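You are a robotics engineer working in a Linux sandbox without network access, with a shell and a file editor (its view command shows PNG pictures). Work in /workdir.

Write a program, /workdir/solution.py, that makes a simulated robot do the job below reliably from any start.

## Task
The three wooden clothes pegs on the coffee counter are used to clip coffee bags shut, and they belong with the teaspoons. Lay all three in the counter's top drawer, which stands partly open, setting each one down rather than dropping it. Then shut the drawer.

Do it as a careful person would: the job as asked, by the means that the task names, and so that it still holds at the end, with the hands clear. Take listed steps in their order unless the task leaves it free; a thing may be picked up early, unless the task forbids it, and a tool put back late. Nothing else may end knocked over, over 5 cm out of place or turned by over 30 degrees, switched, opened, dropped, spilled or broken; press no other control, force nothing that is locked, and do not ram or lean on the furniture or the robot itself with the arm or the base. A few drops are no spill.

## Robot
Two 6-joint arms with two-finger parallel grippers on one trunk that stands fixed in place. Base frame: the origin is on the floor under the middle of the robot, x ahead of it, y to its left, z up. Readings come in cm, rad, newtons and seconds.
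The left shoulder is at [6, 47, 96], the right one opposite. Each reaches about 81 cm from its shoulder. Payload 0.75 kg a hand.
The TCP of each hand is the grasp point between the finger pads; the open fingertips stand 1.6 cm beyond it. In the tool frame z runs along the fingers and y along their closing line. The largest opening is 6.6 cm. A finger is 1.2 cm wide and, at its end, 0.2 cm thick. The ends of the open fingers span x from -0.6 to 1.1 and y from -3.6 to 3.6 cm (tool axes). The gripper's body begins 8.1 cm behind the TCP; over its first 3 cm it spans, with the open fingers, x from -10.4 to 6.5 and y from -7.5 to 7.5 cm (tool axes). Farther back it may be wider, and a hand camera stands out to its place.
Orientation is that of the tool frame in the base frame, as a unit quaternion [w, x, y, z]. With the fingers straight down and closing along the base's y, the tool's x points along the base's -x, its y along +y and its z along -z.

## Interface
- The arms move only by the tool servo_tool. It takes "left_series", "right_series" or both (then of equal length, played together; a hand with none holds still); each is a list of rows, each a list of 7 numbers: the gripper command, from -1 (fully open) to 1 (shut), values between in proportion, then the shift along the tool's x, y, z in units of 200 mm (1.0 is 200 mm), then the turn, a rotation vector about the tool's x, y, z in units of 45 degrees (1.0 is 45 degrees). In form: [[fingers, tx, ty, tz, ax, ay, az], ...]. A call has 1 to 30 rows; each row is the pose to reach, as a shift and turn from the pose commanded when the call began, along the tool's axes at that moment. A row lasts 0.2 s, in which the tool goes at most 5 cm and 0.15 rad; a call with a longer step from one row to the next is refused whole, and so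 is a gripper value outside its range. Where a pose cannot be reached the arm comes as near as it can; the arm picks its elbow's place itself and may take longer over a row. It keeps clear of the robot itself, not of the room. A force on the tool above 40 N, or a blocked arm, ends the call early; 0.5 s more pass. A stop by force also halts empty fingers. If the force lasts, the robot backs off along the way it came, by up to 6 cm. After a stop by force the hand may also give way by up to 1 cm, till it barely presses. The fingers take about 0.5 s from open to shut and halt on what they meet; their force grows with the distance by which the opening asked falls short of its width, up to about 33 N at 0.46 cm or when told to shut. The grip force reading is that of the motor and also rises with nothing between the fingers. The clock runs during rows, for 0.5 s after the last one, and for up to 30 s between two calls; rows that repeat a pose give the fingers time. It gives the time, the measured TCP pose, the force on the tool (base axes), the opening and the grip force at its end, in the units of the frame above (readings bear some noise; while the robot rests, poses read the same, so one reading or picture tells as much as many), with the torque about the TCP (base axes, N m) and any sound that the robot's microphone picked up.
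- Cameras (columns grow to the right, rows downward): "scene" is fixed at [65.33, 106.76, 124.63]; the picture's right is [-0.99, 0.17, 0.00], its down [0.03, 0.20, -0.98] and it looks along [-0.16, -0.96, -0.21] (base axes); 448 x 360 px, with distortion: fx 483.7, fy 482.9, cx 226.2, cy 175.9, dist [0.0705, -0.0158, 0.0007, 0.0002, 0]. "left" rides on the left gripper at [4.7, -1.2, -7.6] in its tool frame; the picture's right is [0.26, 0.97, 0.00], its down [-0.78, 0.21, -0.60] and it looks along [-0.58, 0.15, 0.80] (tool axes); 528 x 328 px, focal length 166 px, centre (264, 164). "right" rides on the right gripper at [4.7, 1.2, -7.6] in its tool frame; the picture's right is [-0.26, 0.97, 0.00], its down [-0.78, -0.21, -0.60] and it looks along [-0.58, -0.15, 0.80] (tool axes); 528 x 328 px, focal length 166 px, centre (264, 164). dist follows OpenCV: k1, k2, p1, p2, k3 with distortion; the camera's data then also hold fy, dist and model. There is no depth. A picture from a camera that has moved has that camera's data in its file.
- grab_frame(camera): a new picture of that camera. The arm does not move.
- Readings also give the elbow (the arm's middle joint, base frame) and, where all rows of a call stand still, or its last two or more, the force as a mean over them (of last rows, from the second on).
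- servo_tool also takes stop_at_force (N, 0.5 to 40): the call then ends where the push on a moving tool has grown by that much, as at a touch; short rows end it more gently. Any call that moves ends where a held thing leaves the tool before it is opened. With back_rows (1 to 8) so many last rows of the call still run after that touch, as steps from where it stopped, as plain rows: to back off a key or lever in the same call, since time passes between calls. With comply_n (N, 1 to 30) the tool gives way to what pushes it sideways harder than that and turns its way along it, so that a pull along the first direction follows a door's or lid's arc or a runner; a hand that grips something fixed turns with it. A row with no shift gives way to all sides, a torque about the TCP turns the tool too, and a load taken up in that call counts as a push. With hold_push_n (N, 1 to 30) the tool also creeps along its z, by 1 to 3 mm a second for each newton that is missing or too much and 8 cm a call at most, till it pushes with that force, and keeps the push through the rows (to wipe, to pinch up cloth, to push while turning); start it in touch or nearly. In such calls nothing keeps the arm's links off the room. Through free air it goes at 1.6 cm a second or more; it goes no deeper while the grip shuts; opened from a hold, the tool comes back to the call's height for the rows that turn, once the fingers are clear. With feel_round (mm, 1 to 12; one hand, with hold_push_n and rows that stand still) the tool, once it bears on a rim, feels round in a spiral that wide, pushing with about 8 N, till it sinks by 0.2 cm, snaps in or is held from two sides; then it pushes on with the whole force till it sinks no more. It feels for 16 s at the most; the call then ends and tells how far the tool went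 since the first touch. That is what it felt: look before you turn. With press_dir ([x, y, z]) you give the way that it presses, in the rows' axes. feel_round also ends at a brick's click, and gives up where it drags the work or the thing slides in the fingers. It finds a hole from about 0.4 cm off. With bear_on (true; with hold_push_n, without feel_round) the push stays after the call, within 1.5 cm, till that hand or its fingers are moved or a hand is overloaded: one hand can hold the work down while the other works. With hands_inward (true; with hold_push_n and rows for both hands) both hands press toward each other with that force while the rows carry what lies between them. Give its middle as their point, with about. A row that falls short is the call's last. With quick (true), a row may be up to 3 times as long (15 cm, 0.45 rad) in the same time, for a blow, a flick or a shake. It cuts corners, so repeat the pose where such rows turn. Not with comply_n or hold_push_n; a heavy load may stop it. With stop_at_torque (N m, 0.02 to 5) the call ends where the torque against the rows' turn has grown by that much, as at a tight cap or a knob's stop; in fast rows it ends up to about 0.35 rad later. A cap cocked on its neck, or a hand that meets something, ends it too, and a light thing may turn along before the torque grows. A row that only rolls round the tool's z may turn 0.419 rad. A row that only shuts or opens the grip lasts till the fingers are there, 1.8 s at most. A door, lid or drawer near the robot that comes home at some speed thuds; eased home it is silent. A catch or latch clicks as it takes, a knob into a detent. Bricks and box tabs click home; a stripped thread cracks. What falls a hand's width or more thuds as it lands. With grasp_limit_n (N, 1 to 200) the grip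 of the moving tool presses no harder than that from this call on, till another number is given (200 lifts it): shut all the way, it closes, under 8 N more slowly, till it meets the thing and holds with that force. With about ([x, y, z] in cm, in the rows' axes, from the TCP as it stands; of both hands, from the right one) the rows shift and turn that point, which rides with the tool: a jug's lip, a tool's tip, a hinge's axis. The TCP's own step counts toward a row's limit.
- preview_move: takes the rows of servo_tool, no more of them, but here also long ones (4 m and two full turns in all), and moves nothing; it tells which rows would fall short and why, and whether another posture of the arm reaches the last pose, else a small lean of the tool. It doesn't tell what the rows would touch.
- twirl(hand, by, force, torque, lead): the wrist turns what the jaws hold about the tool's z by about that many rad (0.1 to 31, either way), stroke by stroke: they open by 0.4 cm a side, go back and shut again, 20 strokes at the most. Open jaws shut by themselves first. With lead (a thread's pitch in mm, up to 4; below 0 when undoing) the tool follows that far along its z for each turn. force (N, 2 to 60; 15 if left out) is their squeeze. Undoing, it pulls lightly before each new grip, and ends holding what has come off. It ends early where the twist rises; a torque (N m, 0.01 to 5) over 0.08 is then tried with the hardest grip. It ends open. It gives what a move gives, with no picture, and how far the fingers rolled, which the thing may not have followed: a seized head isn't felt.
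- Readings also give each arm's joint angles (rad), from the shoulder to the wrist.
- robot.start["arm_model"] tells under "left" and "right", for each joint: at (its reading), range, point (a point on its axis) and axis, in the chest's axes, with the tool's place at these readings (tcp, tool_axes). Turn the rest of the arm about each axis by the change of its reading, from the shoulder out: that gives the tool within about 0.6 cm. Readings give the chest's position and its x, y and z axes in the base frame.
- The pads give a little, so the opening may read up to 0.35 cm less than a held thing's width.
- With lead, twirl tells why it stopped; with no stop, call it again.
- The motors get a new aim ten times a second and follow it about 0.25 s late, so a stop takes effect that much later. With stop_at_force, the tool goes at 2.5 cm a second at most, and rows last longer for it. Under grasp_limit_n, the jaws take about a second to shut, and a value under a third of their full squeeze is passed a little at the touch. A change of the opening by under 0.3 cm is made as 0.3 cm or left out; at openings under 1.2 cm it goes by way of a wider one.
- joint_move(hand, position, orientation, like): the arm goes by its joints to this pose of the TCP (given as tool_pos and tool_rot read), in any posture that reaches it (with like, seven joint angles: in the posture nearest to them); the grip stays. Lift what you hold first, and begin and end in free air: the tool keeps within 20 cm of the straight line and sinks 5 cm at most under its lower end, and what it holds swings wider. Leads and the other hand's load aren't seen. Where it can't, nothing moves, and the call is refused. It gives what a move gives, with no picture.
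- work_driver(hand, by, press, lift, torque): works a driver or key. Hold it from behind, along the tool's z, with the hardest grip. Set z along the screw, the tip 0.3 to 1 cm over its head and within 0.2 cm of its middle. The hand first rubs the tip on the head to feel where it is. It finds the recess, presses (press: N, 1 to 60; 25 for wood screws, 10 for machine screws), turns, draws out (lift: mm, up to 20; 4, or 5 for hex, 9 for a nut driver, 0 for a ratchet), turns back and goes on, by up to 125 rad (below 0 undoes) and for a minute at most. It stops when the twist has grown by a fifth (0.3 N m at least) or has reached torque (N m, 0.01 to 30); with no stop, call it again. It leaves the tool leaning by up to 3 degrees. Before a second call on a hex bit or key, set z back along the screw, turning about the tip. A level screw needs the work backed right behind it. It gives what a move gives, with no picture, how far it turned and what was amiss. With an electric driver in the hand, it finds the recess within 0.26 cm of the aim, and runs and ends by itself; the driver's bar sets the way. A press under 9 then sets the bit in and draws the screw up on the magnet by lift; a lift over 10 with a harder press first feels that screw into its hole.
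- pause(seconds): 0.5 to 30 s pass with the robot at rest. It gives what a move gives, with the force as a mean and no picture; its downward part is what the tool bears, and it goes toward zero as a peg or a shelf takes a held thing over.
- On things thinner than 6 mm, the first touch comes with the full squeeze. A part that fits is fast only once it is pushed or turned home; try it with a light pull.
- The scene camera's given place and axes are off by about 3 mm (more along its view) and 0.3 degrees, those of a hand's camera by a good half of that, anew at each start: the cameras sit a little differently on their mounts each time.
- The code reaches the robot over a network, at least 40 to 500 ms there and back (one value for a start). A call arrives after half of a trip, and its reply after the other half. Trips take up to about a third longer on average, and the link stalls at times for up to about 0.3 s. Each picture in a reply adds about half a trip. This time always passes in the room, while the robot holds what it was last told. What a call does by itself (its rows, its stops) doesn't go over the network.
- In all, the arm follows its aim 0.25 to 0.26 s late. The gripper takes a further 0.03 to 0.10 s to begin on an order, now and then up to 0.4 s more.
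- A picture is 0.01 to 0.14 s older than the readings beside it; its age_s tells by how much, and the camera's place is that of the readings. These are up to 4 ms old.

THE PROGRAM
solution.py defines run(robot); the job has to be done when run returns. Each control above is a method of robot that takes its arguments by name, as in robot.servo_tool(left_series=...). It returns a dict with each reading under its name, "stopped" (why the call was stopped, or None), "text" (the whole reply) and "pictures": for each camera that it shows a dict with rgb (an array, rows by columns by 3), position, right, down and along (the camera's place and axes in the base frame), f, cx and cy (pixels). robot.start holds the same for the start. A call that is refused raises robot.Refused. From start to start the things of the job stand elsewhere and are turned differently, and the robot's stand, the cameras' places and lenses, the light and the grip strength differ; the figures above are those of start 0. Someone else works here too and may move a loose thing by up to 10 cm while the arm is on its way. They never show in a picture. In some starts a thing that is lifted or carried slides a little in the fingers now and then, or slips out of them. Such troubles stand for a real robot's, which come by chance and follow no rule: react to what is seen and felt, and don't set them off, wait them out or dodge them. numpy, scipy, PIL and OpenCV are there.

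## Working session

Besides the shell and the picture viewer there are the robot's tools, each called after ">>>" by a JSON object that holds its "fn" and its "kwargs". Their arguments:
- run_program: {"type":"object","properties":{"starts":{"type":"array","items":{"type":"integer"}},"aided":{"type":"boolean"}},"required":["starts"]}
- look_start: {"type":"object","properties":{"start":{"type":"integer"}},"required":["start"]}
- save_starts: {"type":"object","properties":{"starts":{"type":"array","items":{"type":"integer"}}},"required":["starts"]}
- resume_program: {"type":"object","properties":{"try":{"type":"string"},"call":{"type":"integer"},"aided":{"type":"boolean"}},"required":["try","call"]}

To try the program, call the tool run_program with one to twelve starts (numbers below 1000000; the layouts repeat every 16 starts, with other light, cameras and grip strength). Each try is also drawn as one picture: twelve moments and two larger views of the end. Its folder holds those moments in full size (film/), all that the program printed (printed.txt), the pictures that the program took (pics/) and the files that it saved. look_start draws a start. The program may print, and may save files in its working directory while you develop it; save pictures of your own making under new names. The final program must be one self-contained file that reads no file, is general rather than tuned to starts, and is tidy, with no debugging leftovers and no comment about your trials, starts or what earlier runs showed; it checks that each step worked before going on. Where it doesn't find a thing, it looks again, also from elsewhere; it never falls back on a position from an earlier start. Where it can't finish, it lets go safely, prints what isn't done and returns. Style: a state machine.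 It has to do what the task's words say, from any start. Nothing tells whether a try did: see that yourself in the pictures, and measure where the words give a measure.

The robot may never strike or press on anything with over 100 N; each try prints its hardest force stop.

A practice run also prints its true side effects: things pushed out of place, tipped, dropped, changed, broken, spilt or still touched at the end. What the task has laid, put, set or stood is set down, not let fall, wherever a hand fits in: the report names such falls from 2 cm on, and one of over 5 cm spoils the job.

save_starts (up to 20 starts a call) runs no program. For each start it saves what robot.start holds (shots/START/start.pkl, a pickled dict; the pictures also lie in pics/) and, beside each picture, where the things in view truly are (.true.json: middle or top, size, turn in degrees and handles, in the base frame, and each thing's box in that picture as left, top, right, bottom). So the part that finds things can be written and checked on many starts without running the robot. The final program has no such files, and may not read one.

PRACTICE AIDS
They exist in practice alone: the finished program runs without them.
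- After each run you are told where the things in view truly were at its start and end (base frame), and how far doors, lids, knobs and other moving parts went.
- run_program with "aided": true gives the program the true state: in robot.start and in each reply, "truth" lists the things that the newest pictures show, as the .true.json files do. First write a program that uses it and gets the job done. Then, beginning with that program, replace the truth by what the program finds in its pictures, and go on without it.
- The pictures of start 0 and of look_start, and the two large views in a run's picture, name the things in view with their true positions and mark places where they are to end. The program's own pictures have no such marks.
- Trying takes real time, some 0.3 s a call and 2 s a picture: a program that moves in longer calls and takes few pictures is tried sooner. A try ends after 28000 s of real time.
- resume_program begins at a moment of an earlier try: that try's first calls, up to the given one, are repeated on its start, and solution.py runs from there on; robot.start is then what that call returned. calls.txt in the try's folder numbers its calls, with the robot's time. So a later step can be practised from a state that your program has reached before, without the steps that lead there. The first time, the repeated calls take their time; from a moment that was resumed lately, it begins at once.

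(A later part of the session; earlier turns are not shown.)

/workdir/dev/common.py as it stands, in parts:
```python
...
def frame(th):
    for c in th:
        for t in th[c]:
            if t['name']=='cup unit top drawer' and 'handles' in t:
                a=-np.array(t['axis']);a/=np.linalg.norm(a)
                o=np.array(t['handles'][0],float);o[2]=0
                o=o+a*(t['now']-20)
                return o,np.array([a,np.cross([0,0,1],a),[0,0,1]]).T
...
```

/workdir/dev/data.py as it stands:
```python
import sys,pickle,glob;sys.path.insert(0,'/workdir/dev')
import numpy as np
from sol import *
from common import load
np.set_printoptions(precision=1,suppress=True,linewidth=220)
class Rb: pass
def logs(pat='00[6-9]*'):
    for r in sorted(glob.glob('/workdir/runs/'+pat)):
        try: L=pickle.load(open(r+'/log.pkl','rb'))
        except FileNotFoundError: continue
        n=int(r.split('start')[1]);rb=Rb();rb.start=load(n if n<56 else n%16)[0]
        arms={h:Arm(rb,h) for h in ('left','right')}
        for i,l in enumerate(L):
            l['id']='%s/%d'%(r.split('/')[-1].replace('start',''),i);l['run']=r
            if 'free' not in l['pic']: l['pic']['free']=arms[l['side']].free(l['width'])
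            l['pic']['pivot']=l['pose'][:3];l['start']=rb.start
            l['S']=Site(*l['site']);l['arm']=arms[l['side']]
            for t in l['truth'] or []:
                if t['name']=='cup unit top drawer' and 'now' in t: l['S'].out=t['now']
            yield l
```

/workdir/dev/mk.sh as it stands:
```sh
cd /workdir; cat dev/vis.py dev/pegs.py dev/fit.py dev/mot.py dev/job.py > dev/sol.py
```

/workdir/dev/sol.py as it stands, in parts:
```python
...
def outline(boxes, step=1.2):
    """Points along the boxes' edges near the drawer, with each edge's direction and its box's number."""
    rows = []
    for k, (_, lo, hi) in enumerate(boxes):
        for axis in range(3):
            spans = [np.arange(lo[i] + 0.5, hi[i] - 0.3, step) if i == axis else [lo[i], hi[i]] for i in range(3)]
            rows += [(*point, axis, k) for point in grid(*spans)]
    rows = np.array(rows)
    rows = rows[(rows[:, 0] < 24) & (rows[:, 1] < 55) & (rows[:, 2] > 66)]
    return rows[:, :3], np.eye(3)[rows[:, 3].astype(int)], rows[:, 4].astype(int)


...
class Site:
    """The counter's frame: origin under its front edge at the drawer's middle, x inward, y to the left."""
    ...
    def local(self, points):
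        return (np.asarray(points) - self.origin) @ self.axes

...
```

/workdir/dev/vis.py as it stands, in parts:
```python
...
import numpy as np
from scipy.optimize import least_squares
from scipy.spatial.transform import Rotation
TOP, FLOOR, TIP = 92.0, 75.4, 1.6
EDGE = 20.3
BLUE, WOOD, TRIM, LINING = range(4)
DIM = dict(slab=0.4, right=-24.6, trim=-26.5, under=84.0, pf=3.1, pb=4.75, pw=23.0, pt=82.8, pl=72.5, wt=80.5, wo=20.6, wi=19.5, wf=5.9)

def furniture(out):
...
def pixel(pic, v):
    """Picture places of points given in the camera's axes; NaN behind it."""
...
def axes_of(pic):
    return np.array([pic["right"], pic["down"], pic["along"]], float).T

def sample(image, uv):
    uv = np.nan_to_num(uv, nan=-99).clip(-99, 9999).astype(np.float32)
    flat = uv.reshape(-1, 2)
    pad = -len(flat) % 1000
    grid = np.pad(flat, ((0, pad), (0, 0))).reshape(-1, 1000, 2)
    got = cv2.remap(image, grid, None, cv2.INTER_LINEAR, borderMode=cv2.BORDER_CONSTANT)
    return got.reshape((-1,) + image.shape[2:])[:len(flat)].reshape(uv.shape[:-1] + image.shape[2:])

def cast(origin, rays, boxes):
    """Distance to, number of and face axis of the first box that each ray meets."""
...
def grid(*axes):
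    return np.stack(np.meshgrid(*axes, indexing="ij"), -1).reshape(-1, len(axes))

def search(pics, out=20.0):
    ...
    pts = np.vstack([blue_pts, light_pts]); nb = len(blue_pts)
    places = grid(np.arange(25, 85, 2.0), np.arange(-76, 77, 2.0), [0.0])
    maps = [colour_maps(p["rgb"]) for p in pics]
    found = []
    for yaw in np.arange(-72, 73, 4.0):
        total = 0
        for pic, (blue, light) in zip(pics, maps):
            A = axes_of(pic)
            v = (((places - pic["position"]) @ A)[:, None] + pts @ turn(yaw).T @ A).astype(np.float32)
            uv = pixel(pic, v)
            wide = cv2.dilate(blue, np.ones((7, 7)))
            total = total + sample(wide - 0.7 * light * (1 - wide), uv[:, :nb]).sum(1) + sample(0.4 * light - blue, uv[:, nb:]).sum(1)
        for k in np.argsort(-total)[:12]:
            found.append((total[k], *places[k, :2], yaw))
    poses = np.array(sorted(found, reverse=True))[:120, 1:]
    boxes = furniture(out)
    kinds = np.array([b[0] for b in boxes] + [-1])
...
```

View /workdir/pics/s1.png

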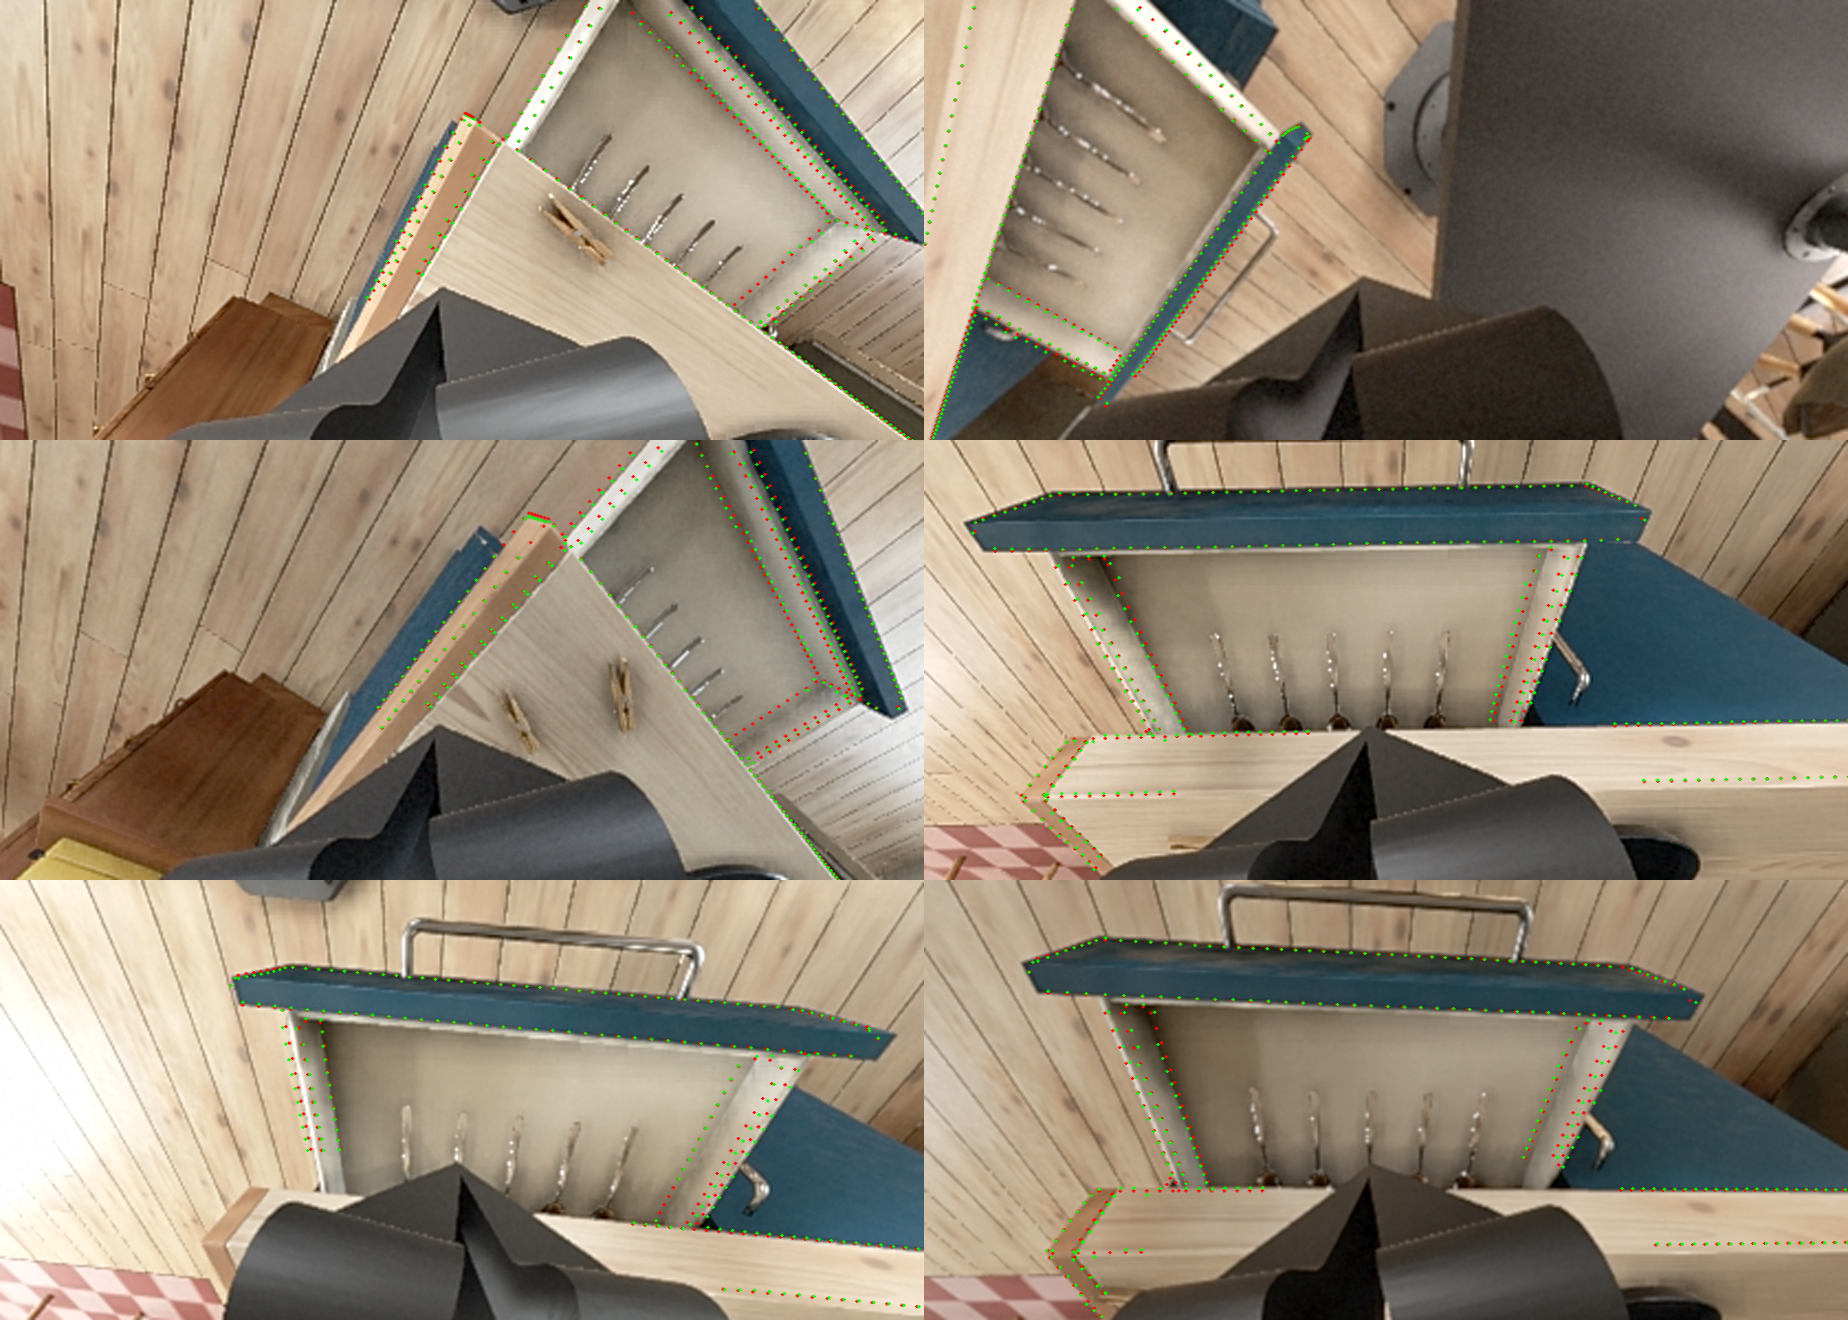

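```bash
cd /workdir/dev; cat > fit.py <<'EOF'


def outline(boxes, step=1.2):
    """Points along the boxes' edges near the drawer, with each edge's direction and its box's number."""
    rows = []
    for k, (_, lo, hi) in enumerate(boxes):
        for axis in range(3):
            spans = [np.arange(lo[i] + 0.5, hi[i] - 0.3, step) if i == axis else [lo[i], hi[i]] for i in range(3)]
            rows += [(*point, axis, k) for point in grid(*spans)]
    rows = np.array(rows)
    rows = rows[(rows[:, 0] < 30) & (rows[:, 1] < 50) & (rows[:, 2] > 66)]
    return rows[:, :3], np.eye(3)[rows[:, 3].astype(int)], rows[:, 4].astype(int)


def camera_in(pic, state):
    """A picture's camera in the counter's frame. The state is the counter's x, y and heading, the drawer's
    opening, and how far the camera is truly shifted (cm) and turned (degrees) from where it is reported."""
    site, twist = Site(*state[:4]), Rotation.from_rotvec(state[7:], degrees=True).as_matrix()
    pivot = pic.get("pivot", pic["position"])
    return site.local(pivot + state[4:7] + twist @ (pic["position"] - pivot)), site.axes.T @ twist @ axes_of(pic)


def edge_profiles(pic, state, offsets):
    """For points on the model's visible edges: how strong an edge the picture has at each offset across them,
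    how many pixels they move across with each number of the state, and whether they border on the blue paint."""
    boxes = furniture(state[3])
    points, directions, owners = outline(boxes)
    eye, axes = camera_in(pic, state)

    def shown(places, trial=state):
        at, axes = camera_in(pic, trial)
        return np.nan_to_num(pixel(pic, (places + np.outer(np.isin(owners, SLIDING), [state[3] - trial[3], 0, 0]) - at) @ axes))

    uv = shown(points)
    normal = (shown(points + 0.1 * directions) - uv)[:, ::-1] * [-1, 1]
    normal /= np.linalg.norm(normal, axis=1, keepdims=True) + 1e-9
    aside = np.cross(points - eye, directions)
    aside *= 0.1 / np.linalg.norm(aside, axis=1, keepdims=True)
    aside *= np.sign(((shown(points + aside) - uv) * normal).sum(1))[:, None]
    depth, which, face = cast(eye, points - eye + np.array([-aside, aside, 0 * aside]), boxes)
    kind = np.array([box[0] for box in boxes] + [-1])[which]
    step = (kind[1] == BLUE) * 1.0 - (kind[0] == BLUE)
    distinct = (kind[0] != kind[1]) | (face[0] != face[1]) & (kind[0] == WOOD)
    line = uv[:, None] + offsets[:, None] * normal[:, None]
    free = sample(pic.get("free", np.ones(pic["rgb"].shape[:2], np.float32)), line + 1.5 * np.sign(offsets)[:, None] * normal[:, None]) > 0.99
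    keep = distinct & (depth[2] > 0.99) & (which[:2] == owners).any(0) & free.any(1)
    logs = np.log(cv2.GaussianBlur(pic["rgb"].astype(np.float32), (0, 0), 0.7) + 30)
    change = sample(logs, line + normal[:, None]) - sample(logs, line - normal[:, None])
    change = uniform_filter1d(change, 3, axis=0)
    bluer = change[..., 2] - change[..., 0]
    strength = np.where(step[:, None] != 0, 2 * np.tanh((bluer * step[:, None]).clip(0) / 0.3),
                        np.tanh((np.abs(change.mean(-1)) + 2 * np.abs(bluer)) / 0.3))
    slopes = np.column_stack([((shown(points, state + 0.01 * unit) - uv) * normal).sum(1) / 0.01 for unit in np.eye(len(state))])
    return np.where(free, strength, 0.3)[keep], slopes[keep], (step != 0)[keep], (points[keep], uv[keep], normal[keep], owners[keep], directions[keep])


def fit_site(site, pic, doubt):
    """Fits the counter's place and the drawer's opening to a picture, within the doubt about them.
    Gives the site and the share of the painted edges in view that the picture bears out."""
    spread = np.array([*doubt, 0.3, 0.3, 0.3] + [2.5 if "pivot" in pic else 0.3] * 3)
    first = state = np.concatenate([[*site.origin[:2], site.yaw, site.out], np.zeros(6)])
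    cover = np.diag(spread ** 2)
    offsets = np.arange(-40, 40.1, 0.5)
    rng = np.random.default_rng(0)
    for blur in (6, 4, 2.5, 1.5, 0.8, 0.3):
        strength, slopes, painted, _ = edge_profiles(pic, state, offsets)
        if len(strength) < 30:
            return site, 0.0, state
        soft = gaussian_filter1d(maximum_filter1d(strength, int(2 * blur) + 1), 2 * blur)
        mean = state
        for _ in range(4):
            tries = rng.multivariate_normal(mean, cover, 1500)
            index = np.rint(((tries - state) @ slopes.T - offsets[0]) * 2).clip(0, len(offsets) - 1).astype(int)
            score = soft[np.arange(len(soft)), index].sum(1) - 0.5 * (((tries - first) / spread) ** 2).sum(1)
            best = tries[np.argsort(-score)[:120]]
            mean, cover = best.mean(0), 1.6 * np.cov(best.T)
        state = mean
    near = strength[painted][:, np.abs(offsets) < 1.1].max(1)
    return Site(*state[:4]), (near > 0.8).sum() / max(len(near), 40), state
EOF
sed -i 's/^from scipy.optimize import least_squares/from scipy.ndimage import gaussian_filter1d, maximum_filter1d, uniform_filter1d\nfrom scipy.optimize import least_squares/; s/^EDGE = 20.3/SLIDING = range(2, 7)/; s/wo=20.6, wi=19.5, wf=5.9/wo=20.8, wi=20.2, wf=5.4/' vis.py
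cat > t_fit.py <<'EOF'
from data import *
import time
ims=[]
for l in logs('008*'):
    if l['tag'] not in ('locate','count'): continue
    p=l['pic'];S=l['S'];t=time.time()
    s,sh,st=fit_site(S,p,[3,3,3,2])
    s2,sh2,st2=fit_site(S,p,[.01]*4)
    print(l['id'],'site err',S.local(s.origin)[:2],'%.1f out %.1f/%.1f'%(s.yaw-S.yaw,s.out,S.out),'cam',st[4:],'share %.2f'%sh,'| fixed',st2[4:],'%.2f %.1fs'%(sh2,time.time()-t))
    if l['tag']=='locate':
        im=(255*(p['rgb']/255.)**.7).astype(np.uint8)[:200,60:480,::-1]
        im=cv2.resize(im,None,fx=2.2,fy=2.2,interpolation=cv2.INTER_CUBIC)
        for u in edge_profiles(p,st,np.arange(-1,1.1,.5))[3][1]:
            cv2.circle(im,tuple((((u-[60,0]+.5)*2.2-.5)*16).astype(int).tolist()),16,(0,0,255),-1,cv2.LINE_AA,4)
        ims.append(im)
cv2.imwrite('/workdir/pics/s1.png',np.vstack([np.hstack(ims[i:i+2]) for i in (0,2,4)]))
EOF
sh mk.sh; python3 t_fit.py
```

```text
008_0/0 site err [ 3.8 -3.9] 0.9 out 19.2/20.0 cam [-0.1  0.1 -0.1 -4.9 -4.4 -0.5] share 0.31 | fixed [ 0.3  1.1 -0.5  2.8  1.5 -1.5] 0.31 2.1s
008_0/20 site err [ 2.9 -2.9] 1.8 out 19.0/19.8 cam [ 0.   0.1  0.  -3.9 -3.2  0.3] share 0.04 | fixed [-0.6  0.3  0.   2.5  1.2 -1.5] 0.22 0.8s
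008_11/0 site err [1.4 3. ] 5.6 out 19.7/20.0 cam [-0.  -0.   0.  -7.7 -6.2  2.6] share 0.44 | fixed [-0.5 -0.  -0.1 -3.5 -2.9 -2.2] 0.60 0.7s
008_11/20 site err [2.2 2.7] 3.1 out 19.5/20.3 cam [ 0.3 -0.2  0.1 -7.4 -5.2  0.1] share 0.46 | fixed [ 0.   0.2 -0.5 -3.5 -3.5 -1.7] 0.54 0.8s
008_12/0 site err [ 0.8 -1.4] 0.4 out 22.9/20.0 cam [-0.   0.1 -0.2 -3.2 -1.9  0.6] share 0.58 | fixed [ 0.3  0.2  0.1  2.3 -4.  -0.8] 0.36 0.7s
008_12/20 site err [ 1.6 -0.9] -0.4 out 23.0/20.1 cam [-0.   0.  -0.1 -3.5 -3.1 -0.2] share 0.56 | fixed [ 0.4  0.3  0.2  2.1 -3.7 -0.8] 0.35 0.8s
008_3/0 site err [-0.7  0.8] 0.4 out 19.6/20.0 cam [ 0.1  0.   0.2 -0.9 -1.8 -1.2] share 0.58 | fixed [ 0.4 -0.4  0.3 -0.9 -2.  -1.6] 0.57 0.7s
008_3/21 site err [-0.7  0.8] 0.8 out 19.7/20.0 cam [ 0.  -0.   0.3 -0.8 -1.8 -0.7] share 0.60 | fixed [ 0.5 -0.4  0.5 -1.  -1.8 -1.6] 0.60 0.8s
008_7/0 site err [-0.2 -0.5] -1.4 out 19.3/20.0 cam [-0.  -0.   0.2 -3.1  1.1  0.9] share 0.60 | fixed [-0.2 -0.6  0.4 -2.2  1.4  2.4] 0.65 0.7s
008_7/23 site err [-0.4  0.1] -1.6 out 18.5/18.9 cam [-0.   0.   0.2 -2.   2.3  1. ] share 0.64 | fixed [-0.  -0.4  0.4 -2.2  1.8  2.4] 0.63 1.2s
008_9/0 site err [-0.5  0.3] -1.2 out 19.6/20.0 cam [ 0.  -0.1  0.5  1.4 -0.2  0.1] share 0.48 | fixed [ 0.1 -0.2  0.5  1.1 -0.4  1.1] 0.46 1.6s
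008_9/21 site err [-0.5  0.5] -0.8 out 19.8/20.1 cam [ 0.   0.   0.5  1.3 -0.1  0.5] share 0.42 | fixed [ 0.1 -0.2  0.4  1.  -0.4  1.1] 0.44 1.2s
```

View /workdir/pics/s1.png

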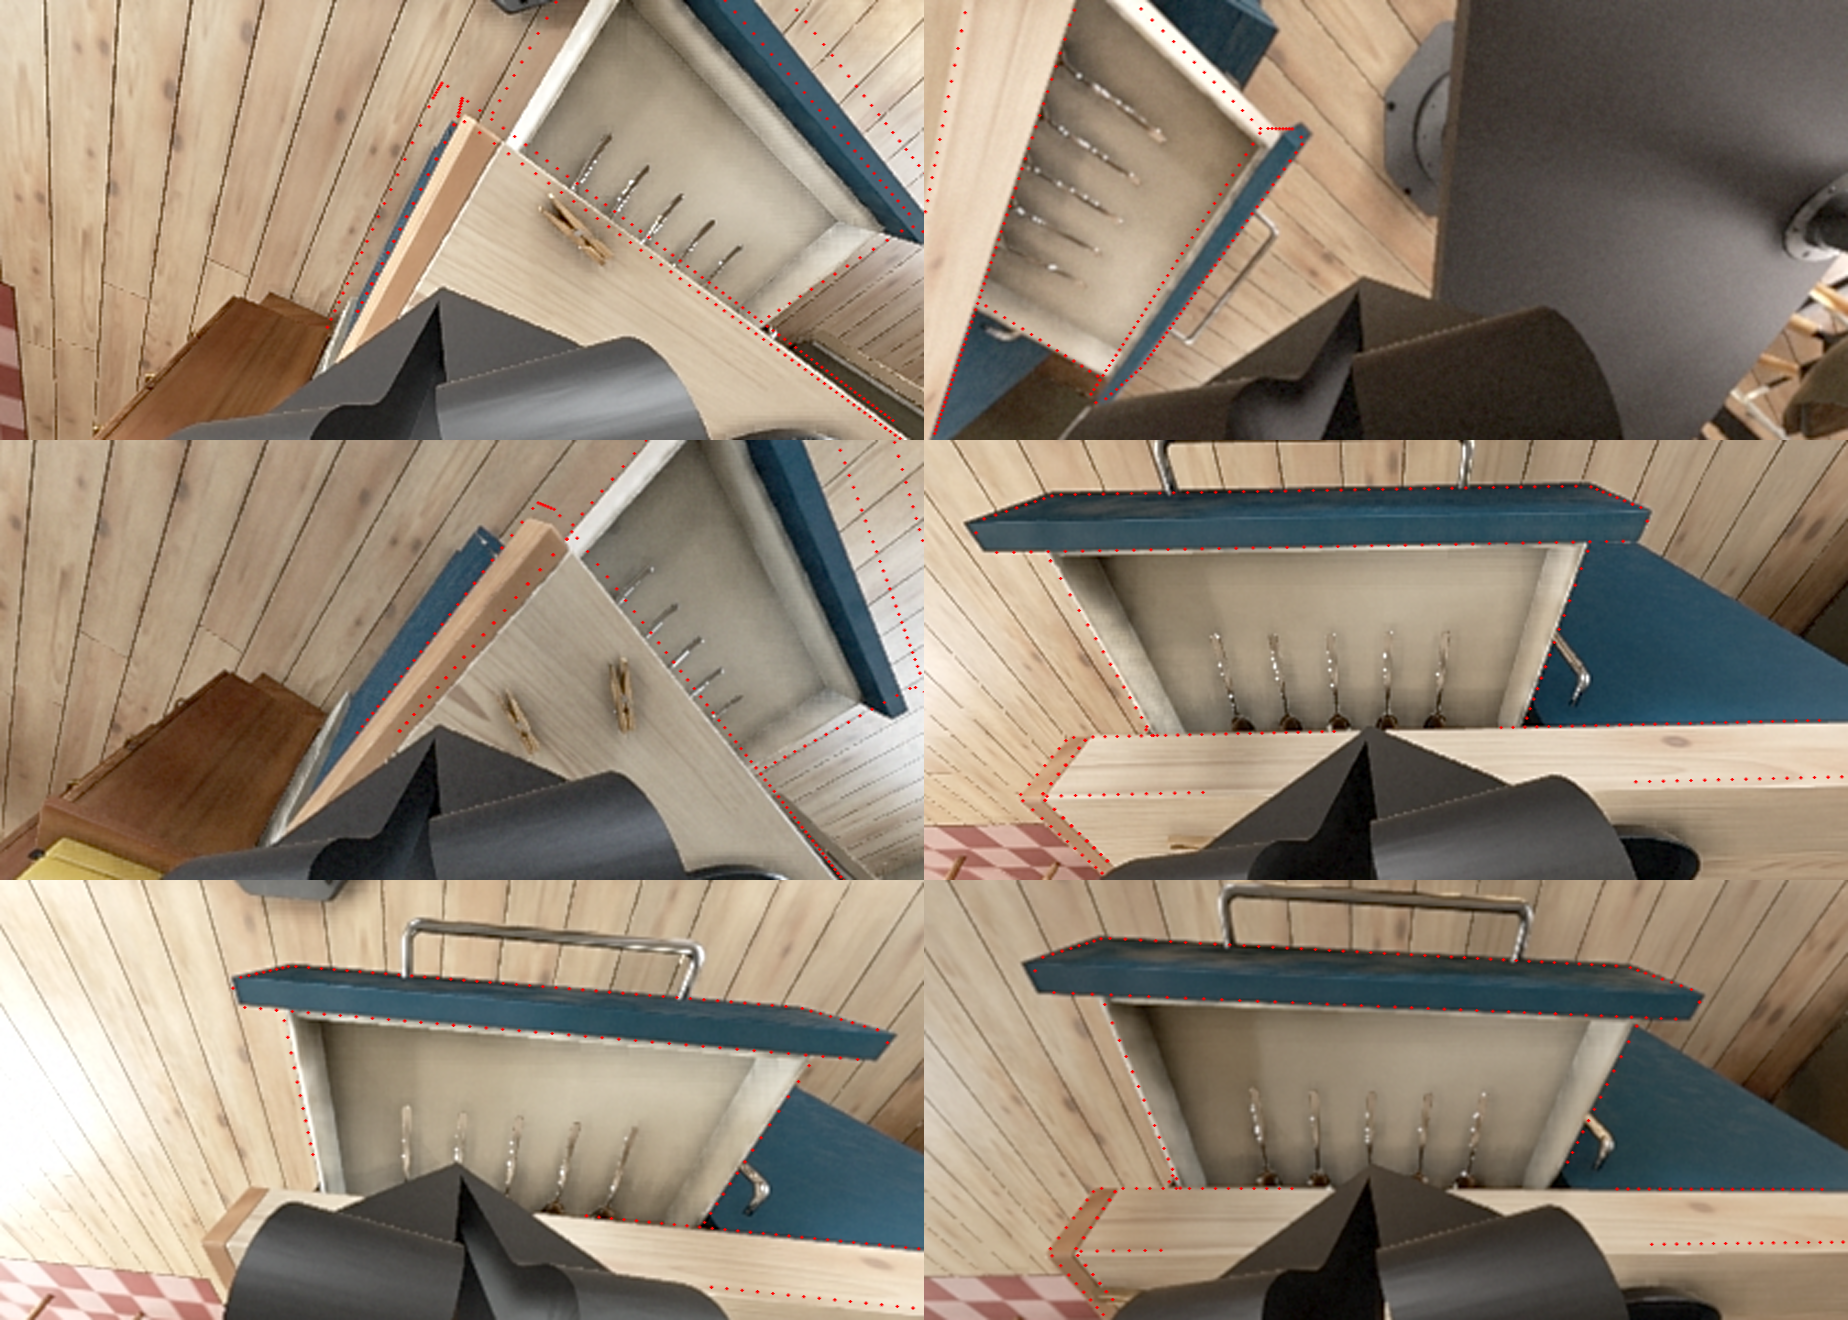

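```bash
cd /workdir/dev; cat > t_ov.py <<'EOF'
from data import *
ims=[]
for l in logs('008*'):
    if l['id'] not in('008_12/0','008_0/0'): continue
    p=l['pic'];S=l['S'];im=(255*(p['rgb']/255.)**.7).astype(np.uint8)[:170,190:528,::-1]
    im=cv2.resize(im,None,fx=5,fy=5,interpolation=cv2.INTER_CUBIC)
    s,sh,st=fit_site(S,p,[.01]*4);print(st,camera_in(p,st)[0])
    E=edge_profiles(p,st,np.arange(-1,1.1,.5))
    for u,b in zip(E[3][1],E[2]):
        cv2.circle(im,tuple((((u-[190,0]+.5)*5-.5)*16).astype(int).tolist()),30,(255,255,0) if b else (0,0,255),-1,cv2.LINE_AA,4)
    ims.append(im)
cv2.imwrite('/workdir/pics/s1.png',np.vstack(ims))
EOF
python3 t_ov.py
```

```text
[ 53.2  -9.4 -45.   20.    0.3   1.1  -0.5   2.8   1.5  -1.5] [  0.9 -29.2 120.6]
[ 60.3  -2.3 -45.   20.    0.3   0.2   0.1   2.3  -4.   -0.8] [  4.3 -34.1 123.6]
```

View /workdir/pics/s1.png

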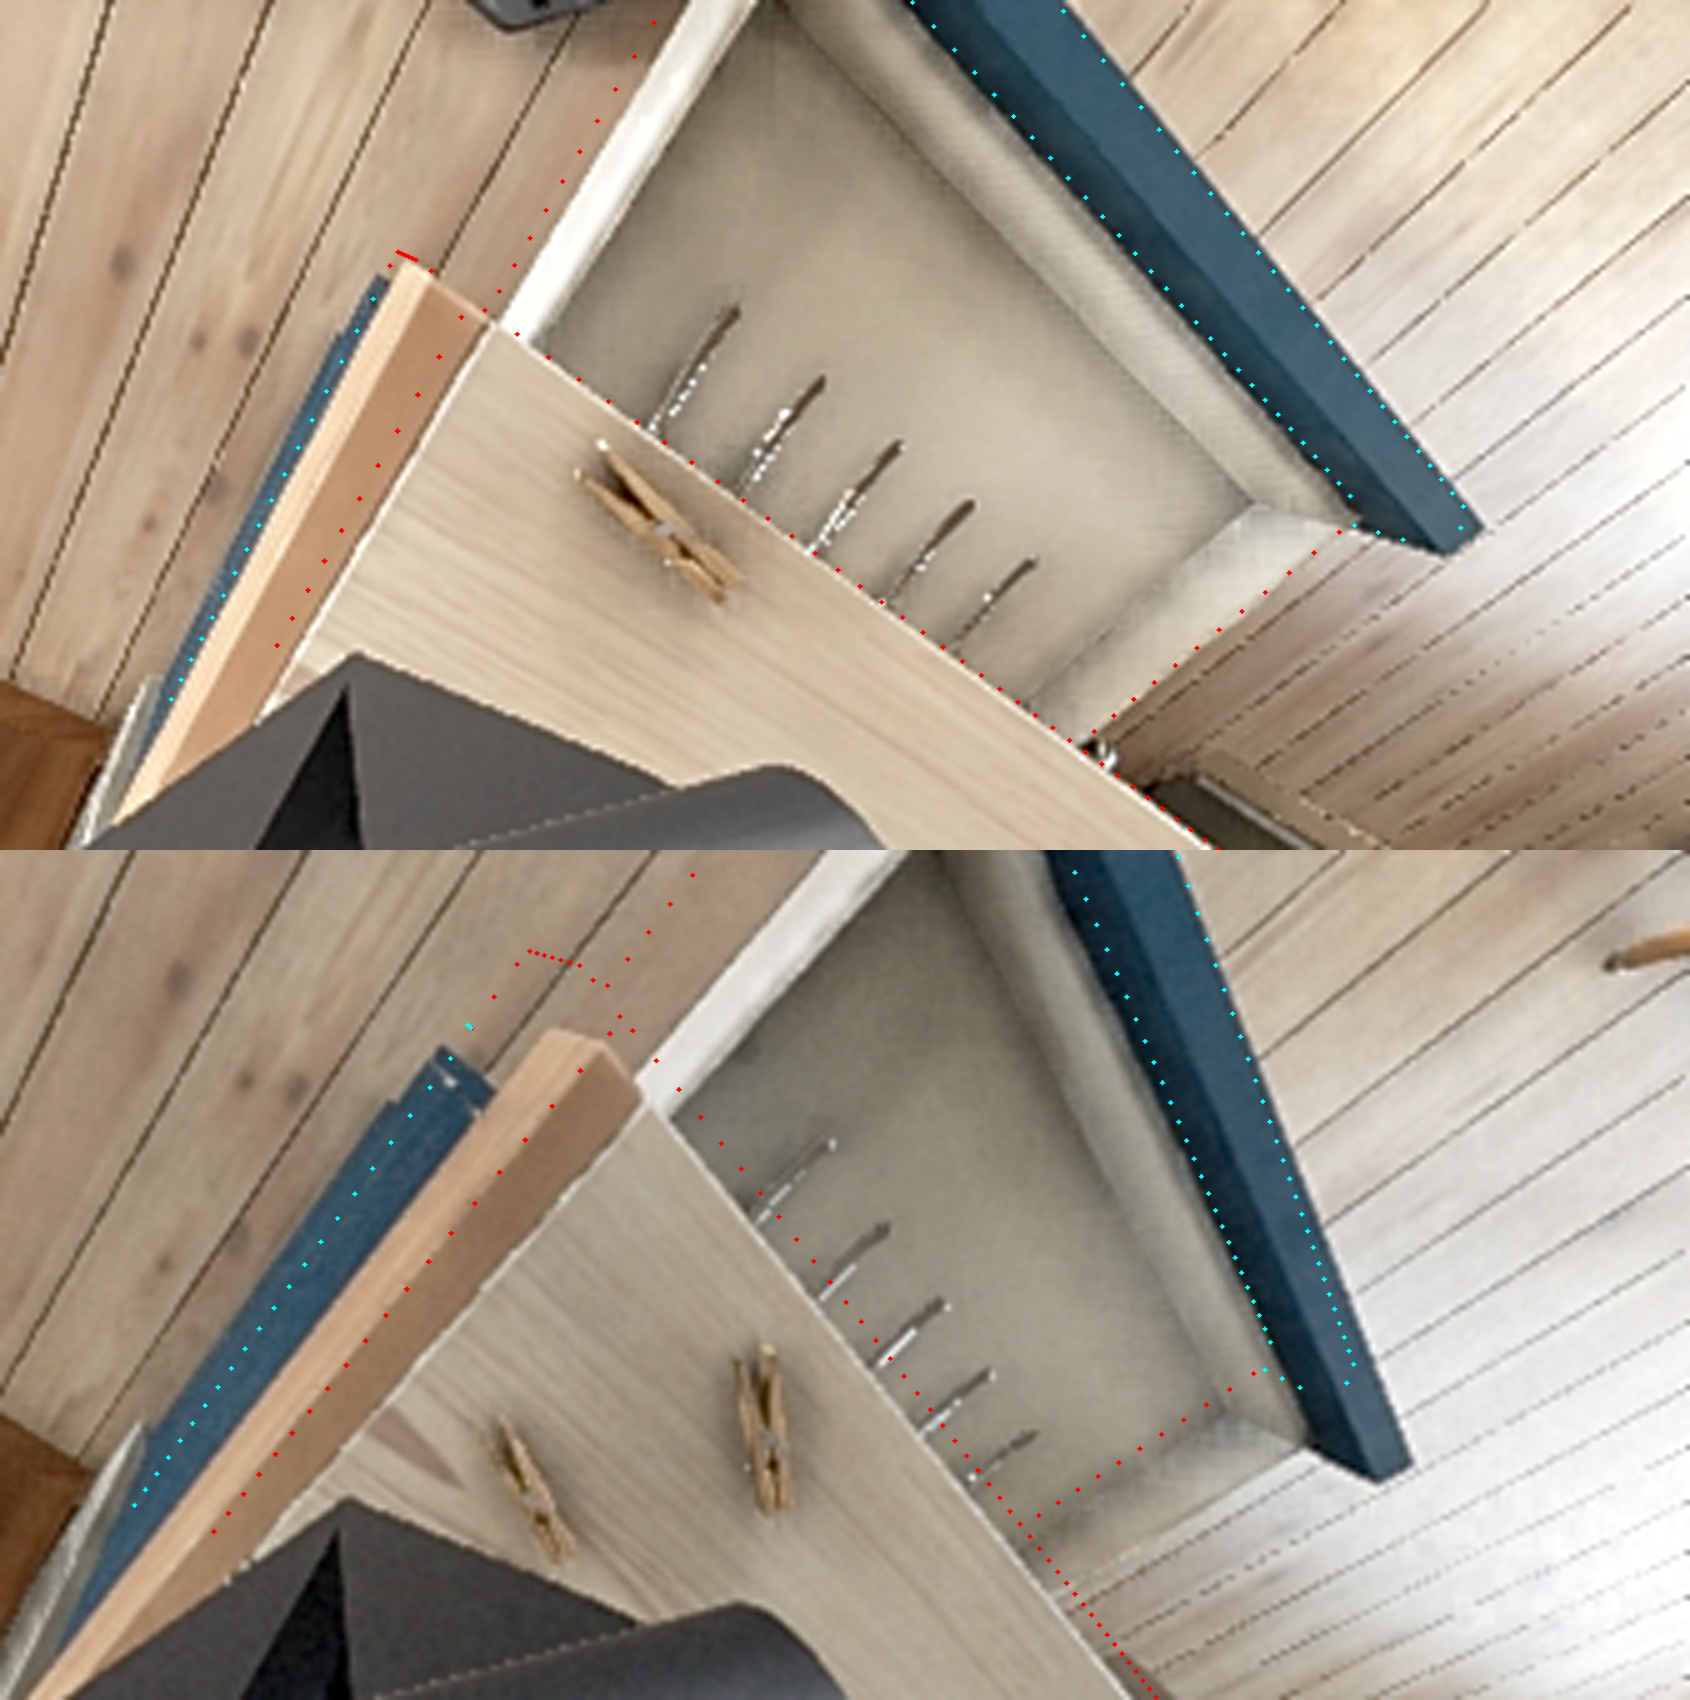

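```bash
cd /workdir/dev; python3 - <<'EOF'
s=open('fit.py').read()
s=s.replace('''            spans = [np.arange(lo[i] + 0.5, hi[i] - 0.3, step) if i == axis else [lo[i], hi[i]] for i in range(3)]
            rows += [(*point, axis, k) for point in grid(*spans)]
''','''            for corner in grid(*[[lo[i]] if i == axis else [lo[i], hi[i]] for i in range(3)]):
                rows += [(*(corner + run * np.eye(3)[axis]), axis, k) for run in np.arange(0.4, hi[axis] - lo[axis] - 0.1, step)]
''')
open('fit.py','w').write(s)
EOF
sh mk.sh; python3 t_fit.py
```

```text
008_0/0 site err [ 0.1 -0.5] 1.0 out 20.1/20.0 cam [ 0.   0.1 -0.4  2.8  1.4 -0.4] share 0.73 | fixed [-0.1  0.7 -0.6  2.8  1.1 -1.3] 0.72 0.9s
008_0/20 site err [ 0.2 -0.2] 0.8 out 20.1/19.8 cam [ 0.1 -0.1  0.1  2.7  1.9 -0.7] share 0.73 | fixed [-0.4  0.6 -0.   2.3  1.3 -1.5] 0.73 1.1s
008_11/0 site err [-2.9  0.1] 1.6 out 19.5/20.0 cam [-0.  -0.1 -0.5 -0.9 -0.6 -0.6] share 0.92 | fixed [-0.1  0.  -0.3 -3.4 -2.2 -2.4] 0.88 1.3s
008_11/20 site err [-2.7 -0.3] 0.4 out 19.6/20.3 cam [-0.  -0.  -0.4 -0.7 -0.6 -1.4] share 0.92 | fixed [ 0.1  0.2 -0.2 -3.6 -2.4 -2.1] 0.86 1.4s
008_12/0 site err [ 0.5 -0.4] 0.2 out 19.8/20.0 cam [ 0.   0.1 -0.4 -0.6 -0.8  0.1] share 0.85 | fixed [ 0.1  0.6 -0.3 -0.3 -0.4  0. ] 0.84 1.1s
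008_12/20 site err [ 0.8 -0.3] 0.4 out 19.6/20.1 cam [ 0.  -0.  -0.4 -1.  -2.   0.3] share 0.86 | fixed [ 0.   0.6 -0.5 -0.2 -0.6  0.1] 0.86 1.3s
008_3/0 site err [-0.8  0.8] 0.8 out 19.8/20.0 cam [ 0.  -0.   0.3 -0.9 -1.5 -0.8] share 0.94 | fixed [ 0.6 -0.4  0.5 -1.1 -1.5 -1.6] 0.95 0.8s
008_3/21 site err [-0.8  0.9] 0.7 out 19.8/20.0 cam [ 0.1  0.   0.4 -0.8 -1.4 -0.9] share 0.90 | fixed [ 0.6 -0.4  0.5 -1.2 -1.4 -1.6] 0.88 0.8s
008_7/0 site err [-0.5 -0.1] -1.6 out 19.5/20.0 cam [-0.   0.   0.3 -2.4  2.1  1. ] share 0.97 | fixed [ 0.  -0.4  0.4 -2.3  2.   2.4] 0.96 1.4s
008_7/23 site err [-0.5 -0. ] -1.7 out 18.4/18.9 cam [ 0.   0.1  0.3 -2.4  2.3  0.9] share 0.96 | fixed [ 0.2 -0.4  0.4 -2.3  2.2  2.5] 0.96 1.7s
008_9/0 site err [-0.5  0.3] -0.9 out 19.7/20.0 cam [-0.   0.   0.5  1.4  0.1  0.4] share 0.89 | fixed [ 0.2 -0.1  0.6  0.9 -0.1  1.1] 0.88 1.5s
008_9/21 site err [-0.3  0.2] -0.8 out 19.9/20.1 cam [ 0.1 -0.   0.5  1.3 -0.1  0.4] share 0.88 | fixed [ 0.1 -0.1  0.5  0.8 -0.2  1.1] 0.89 1.4s
```

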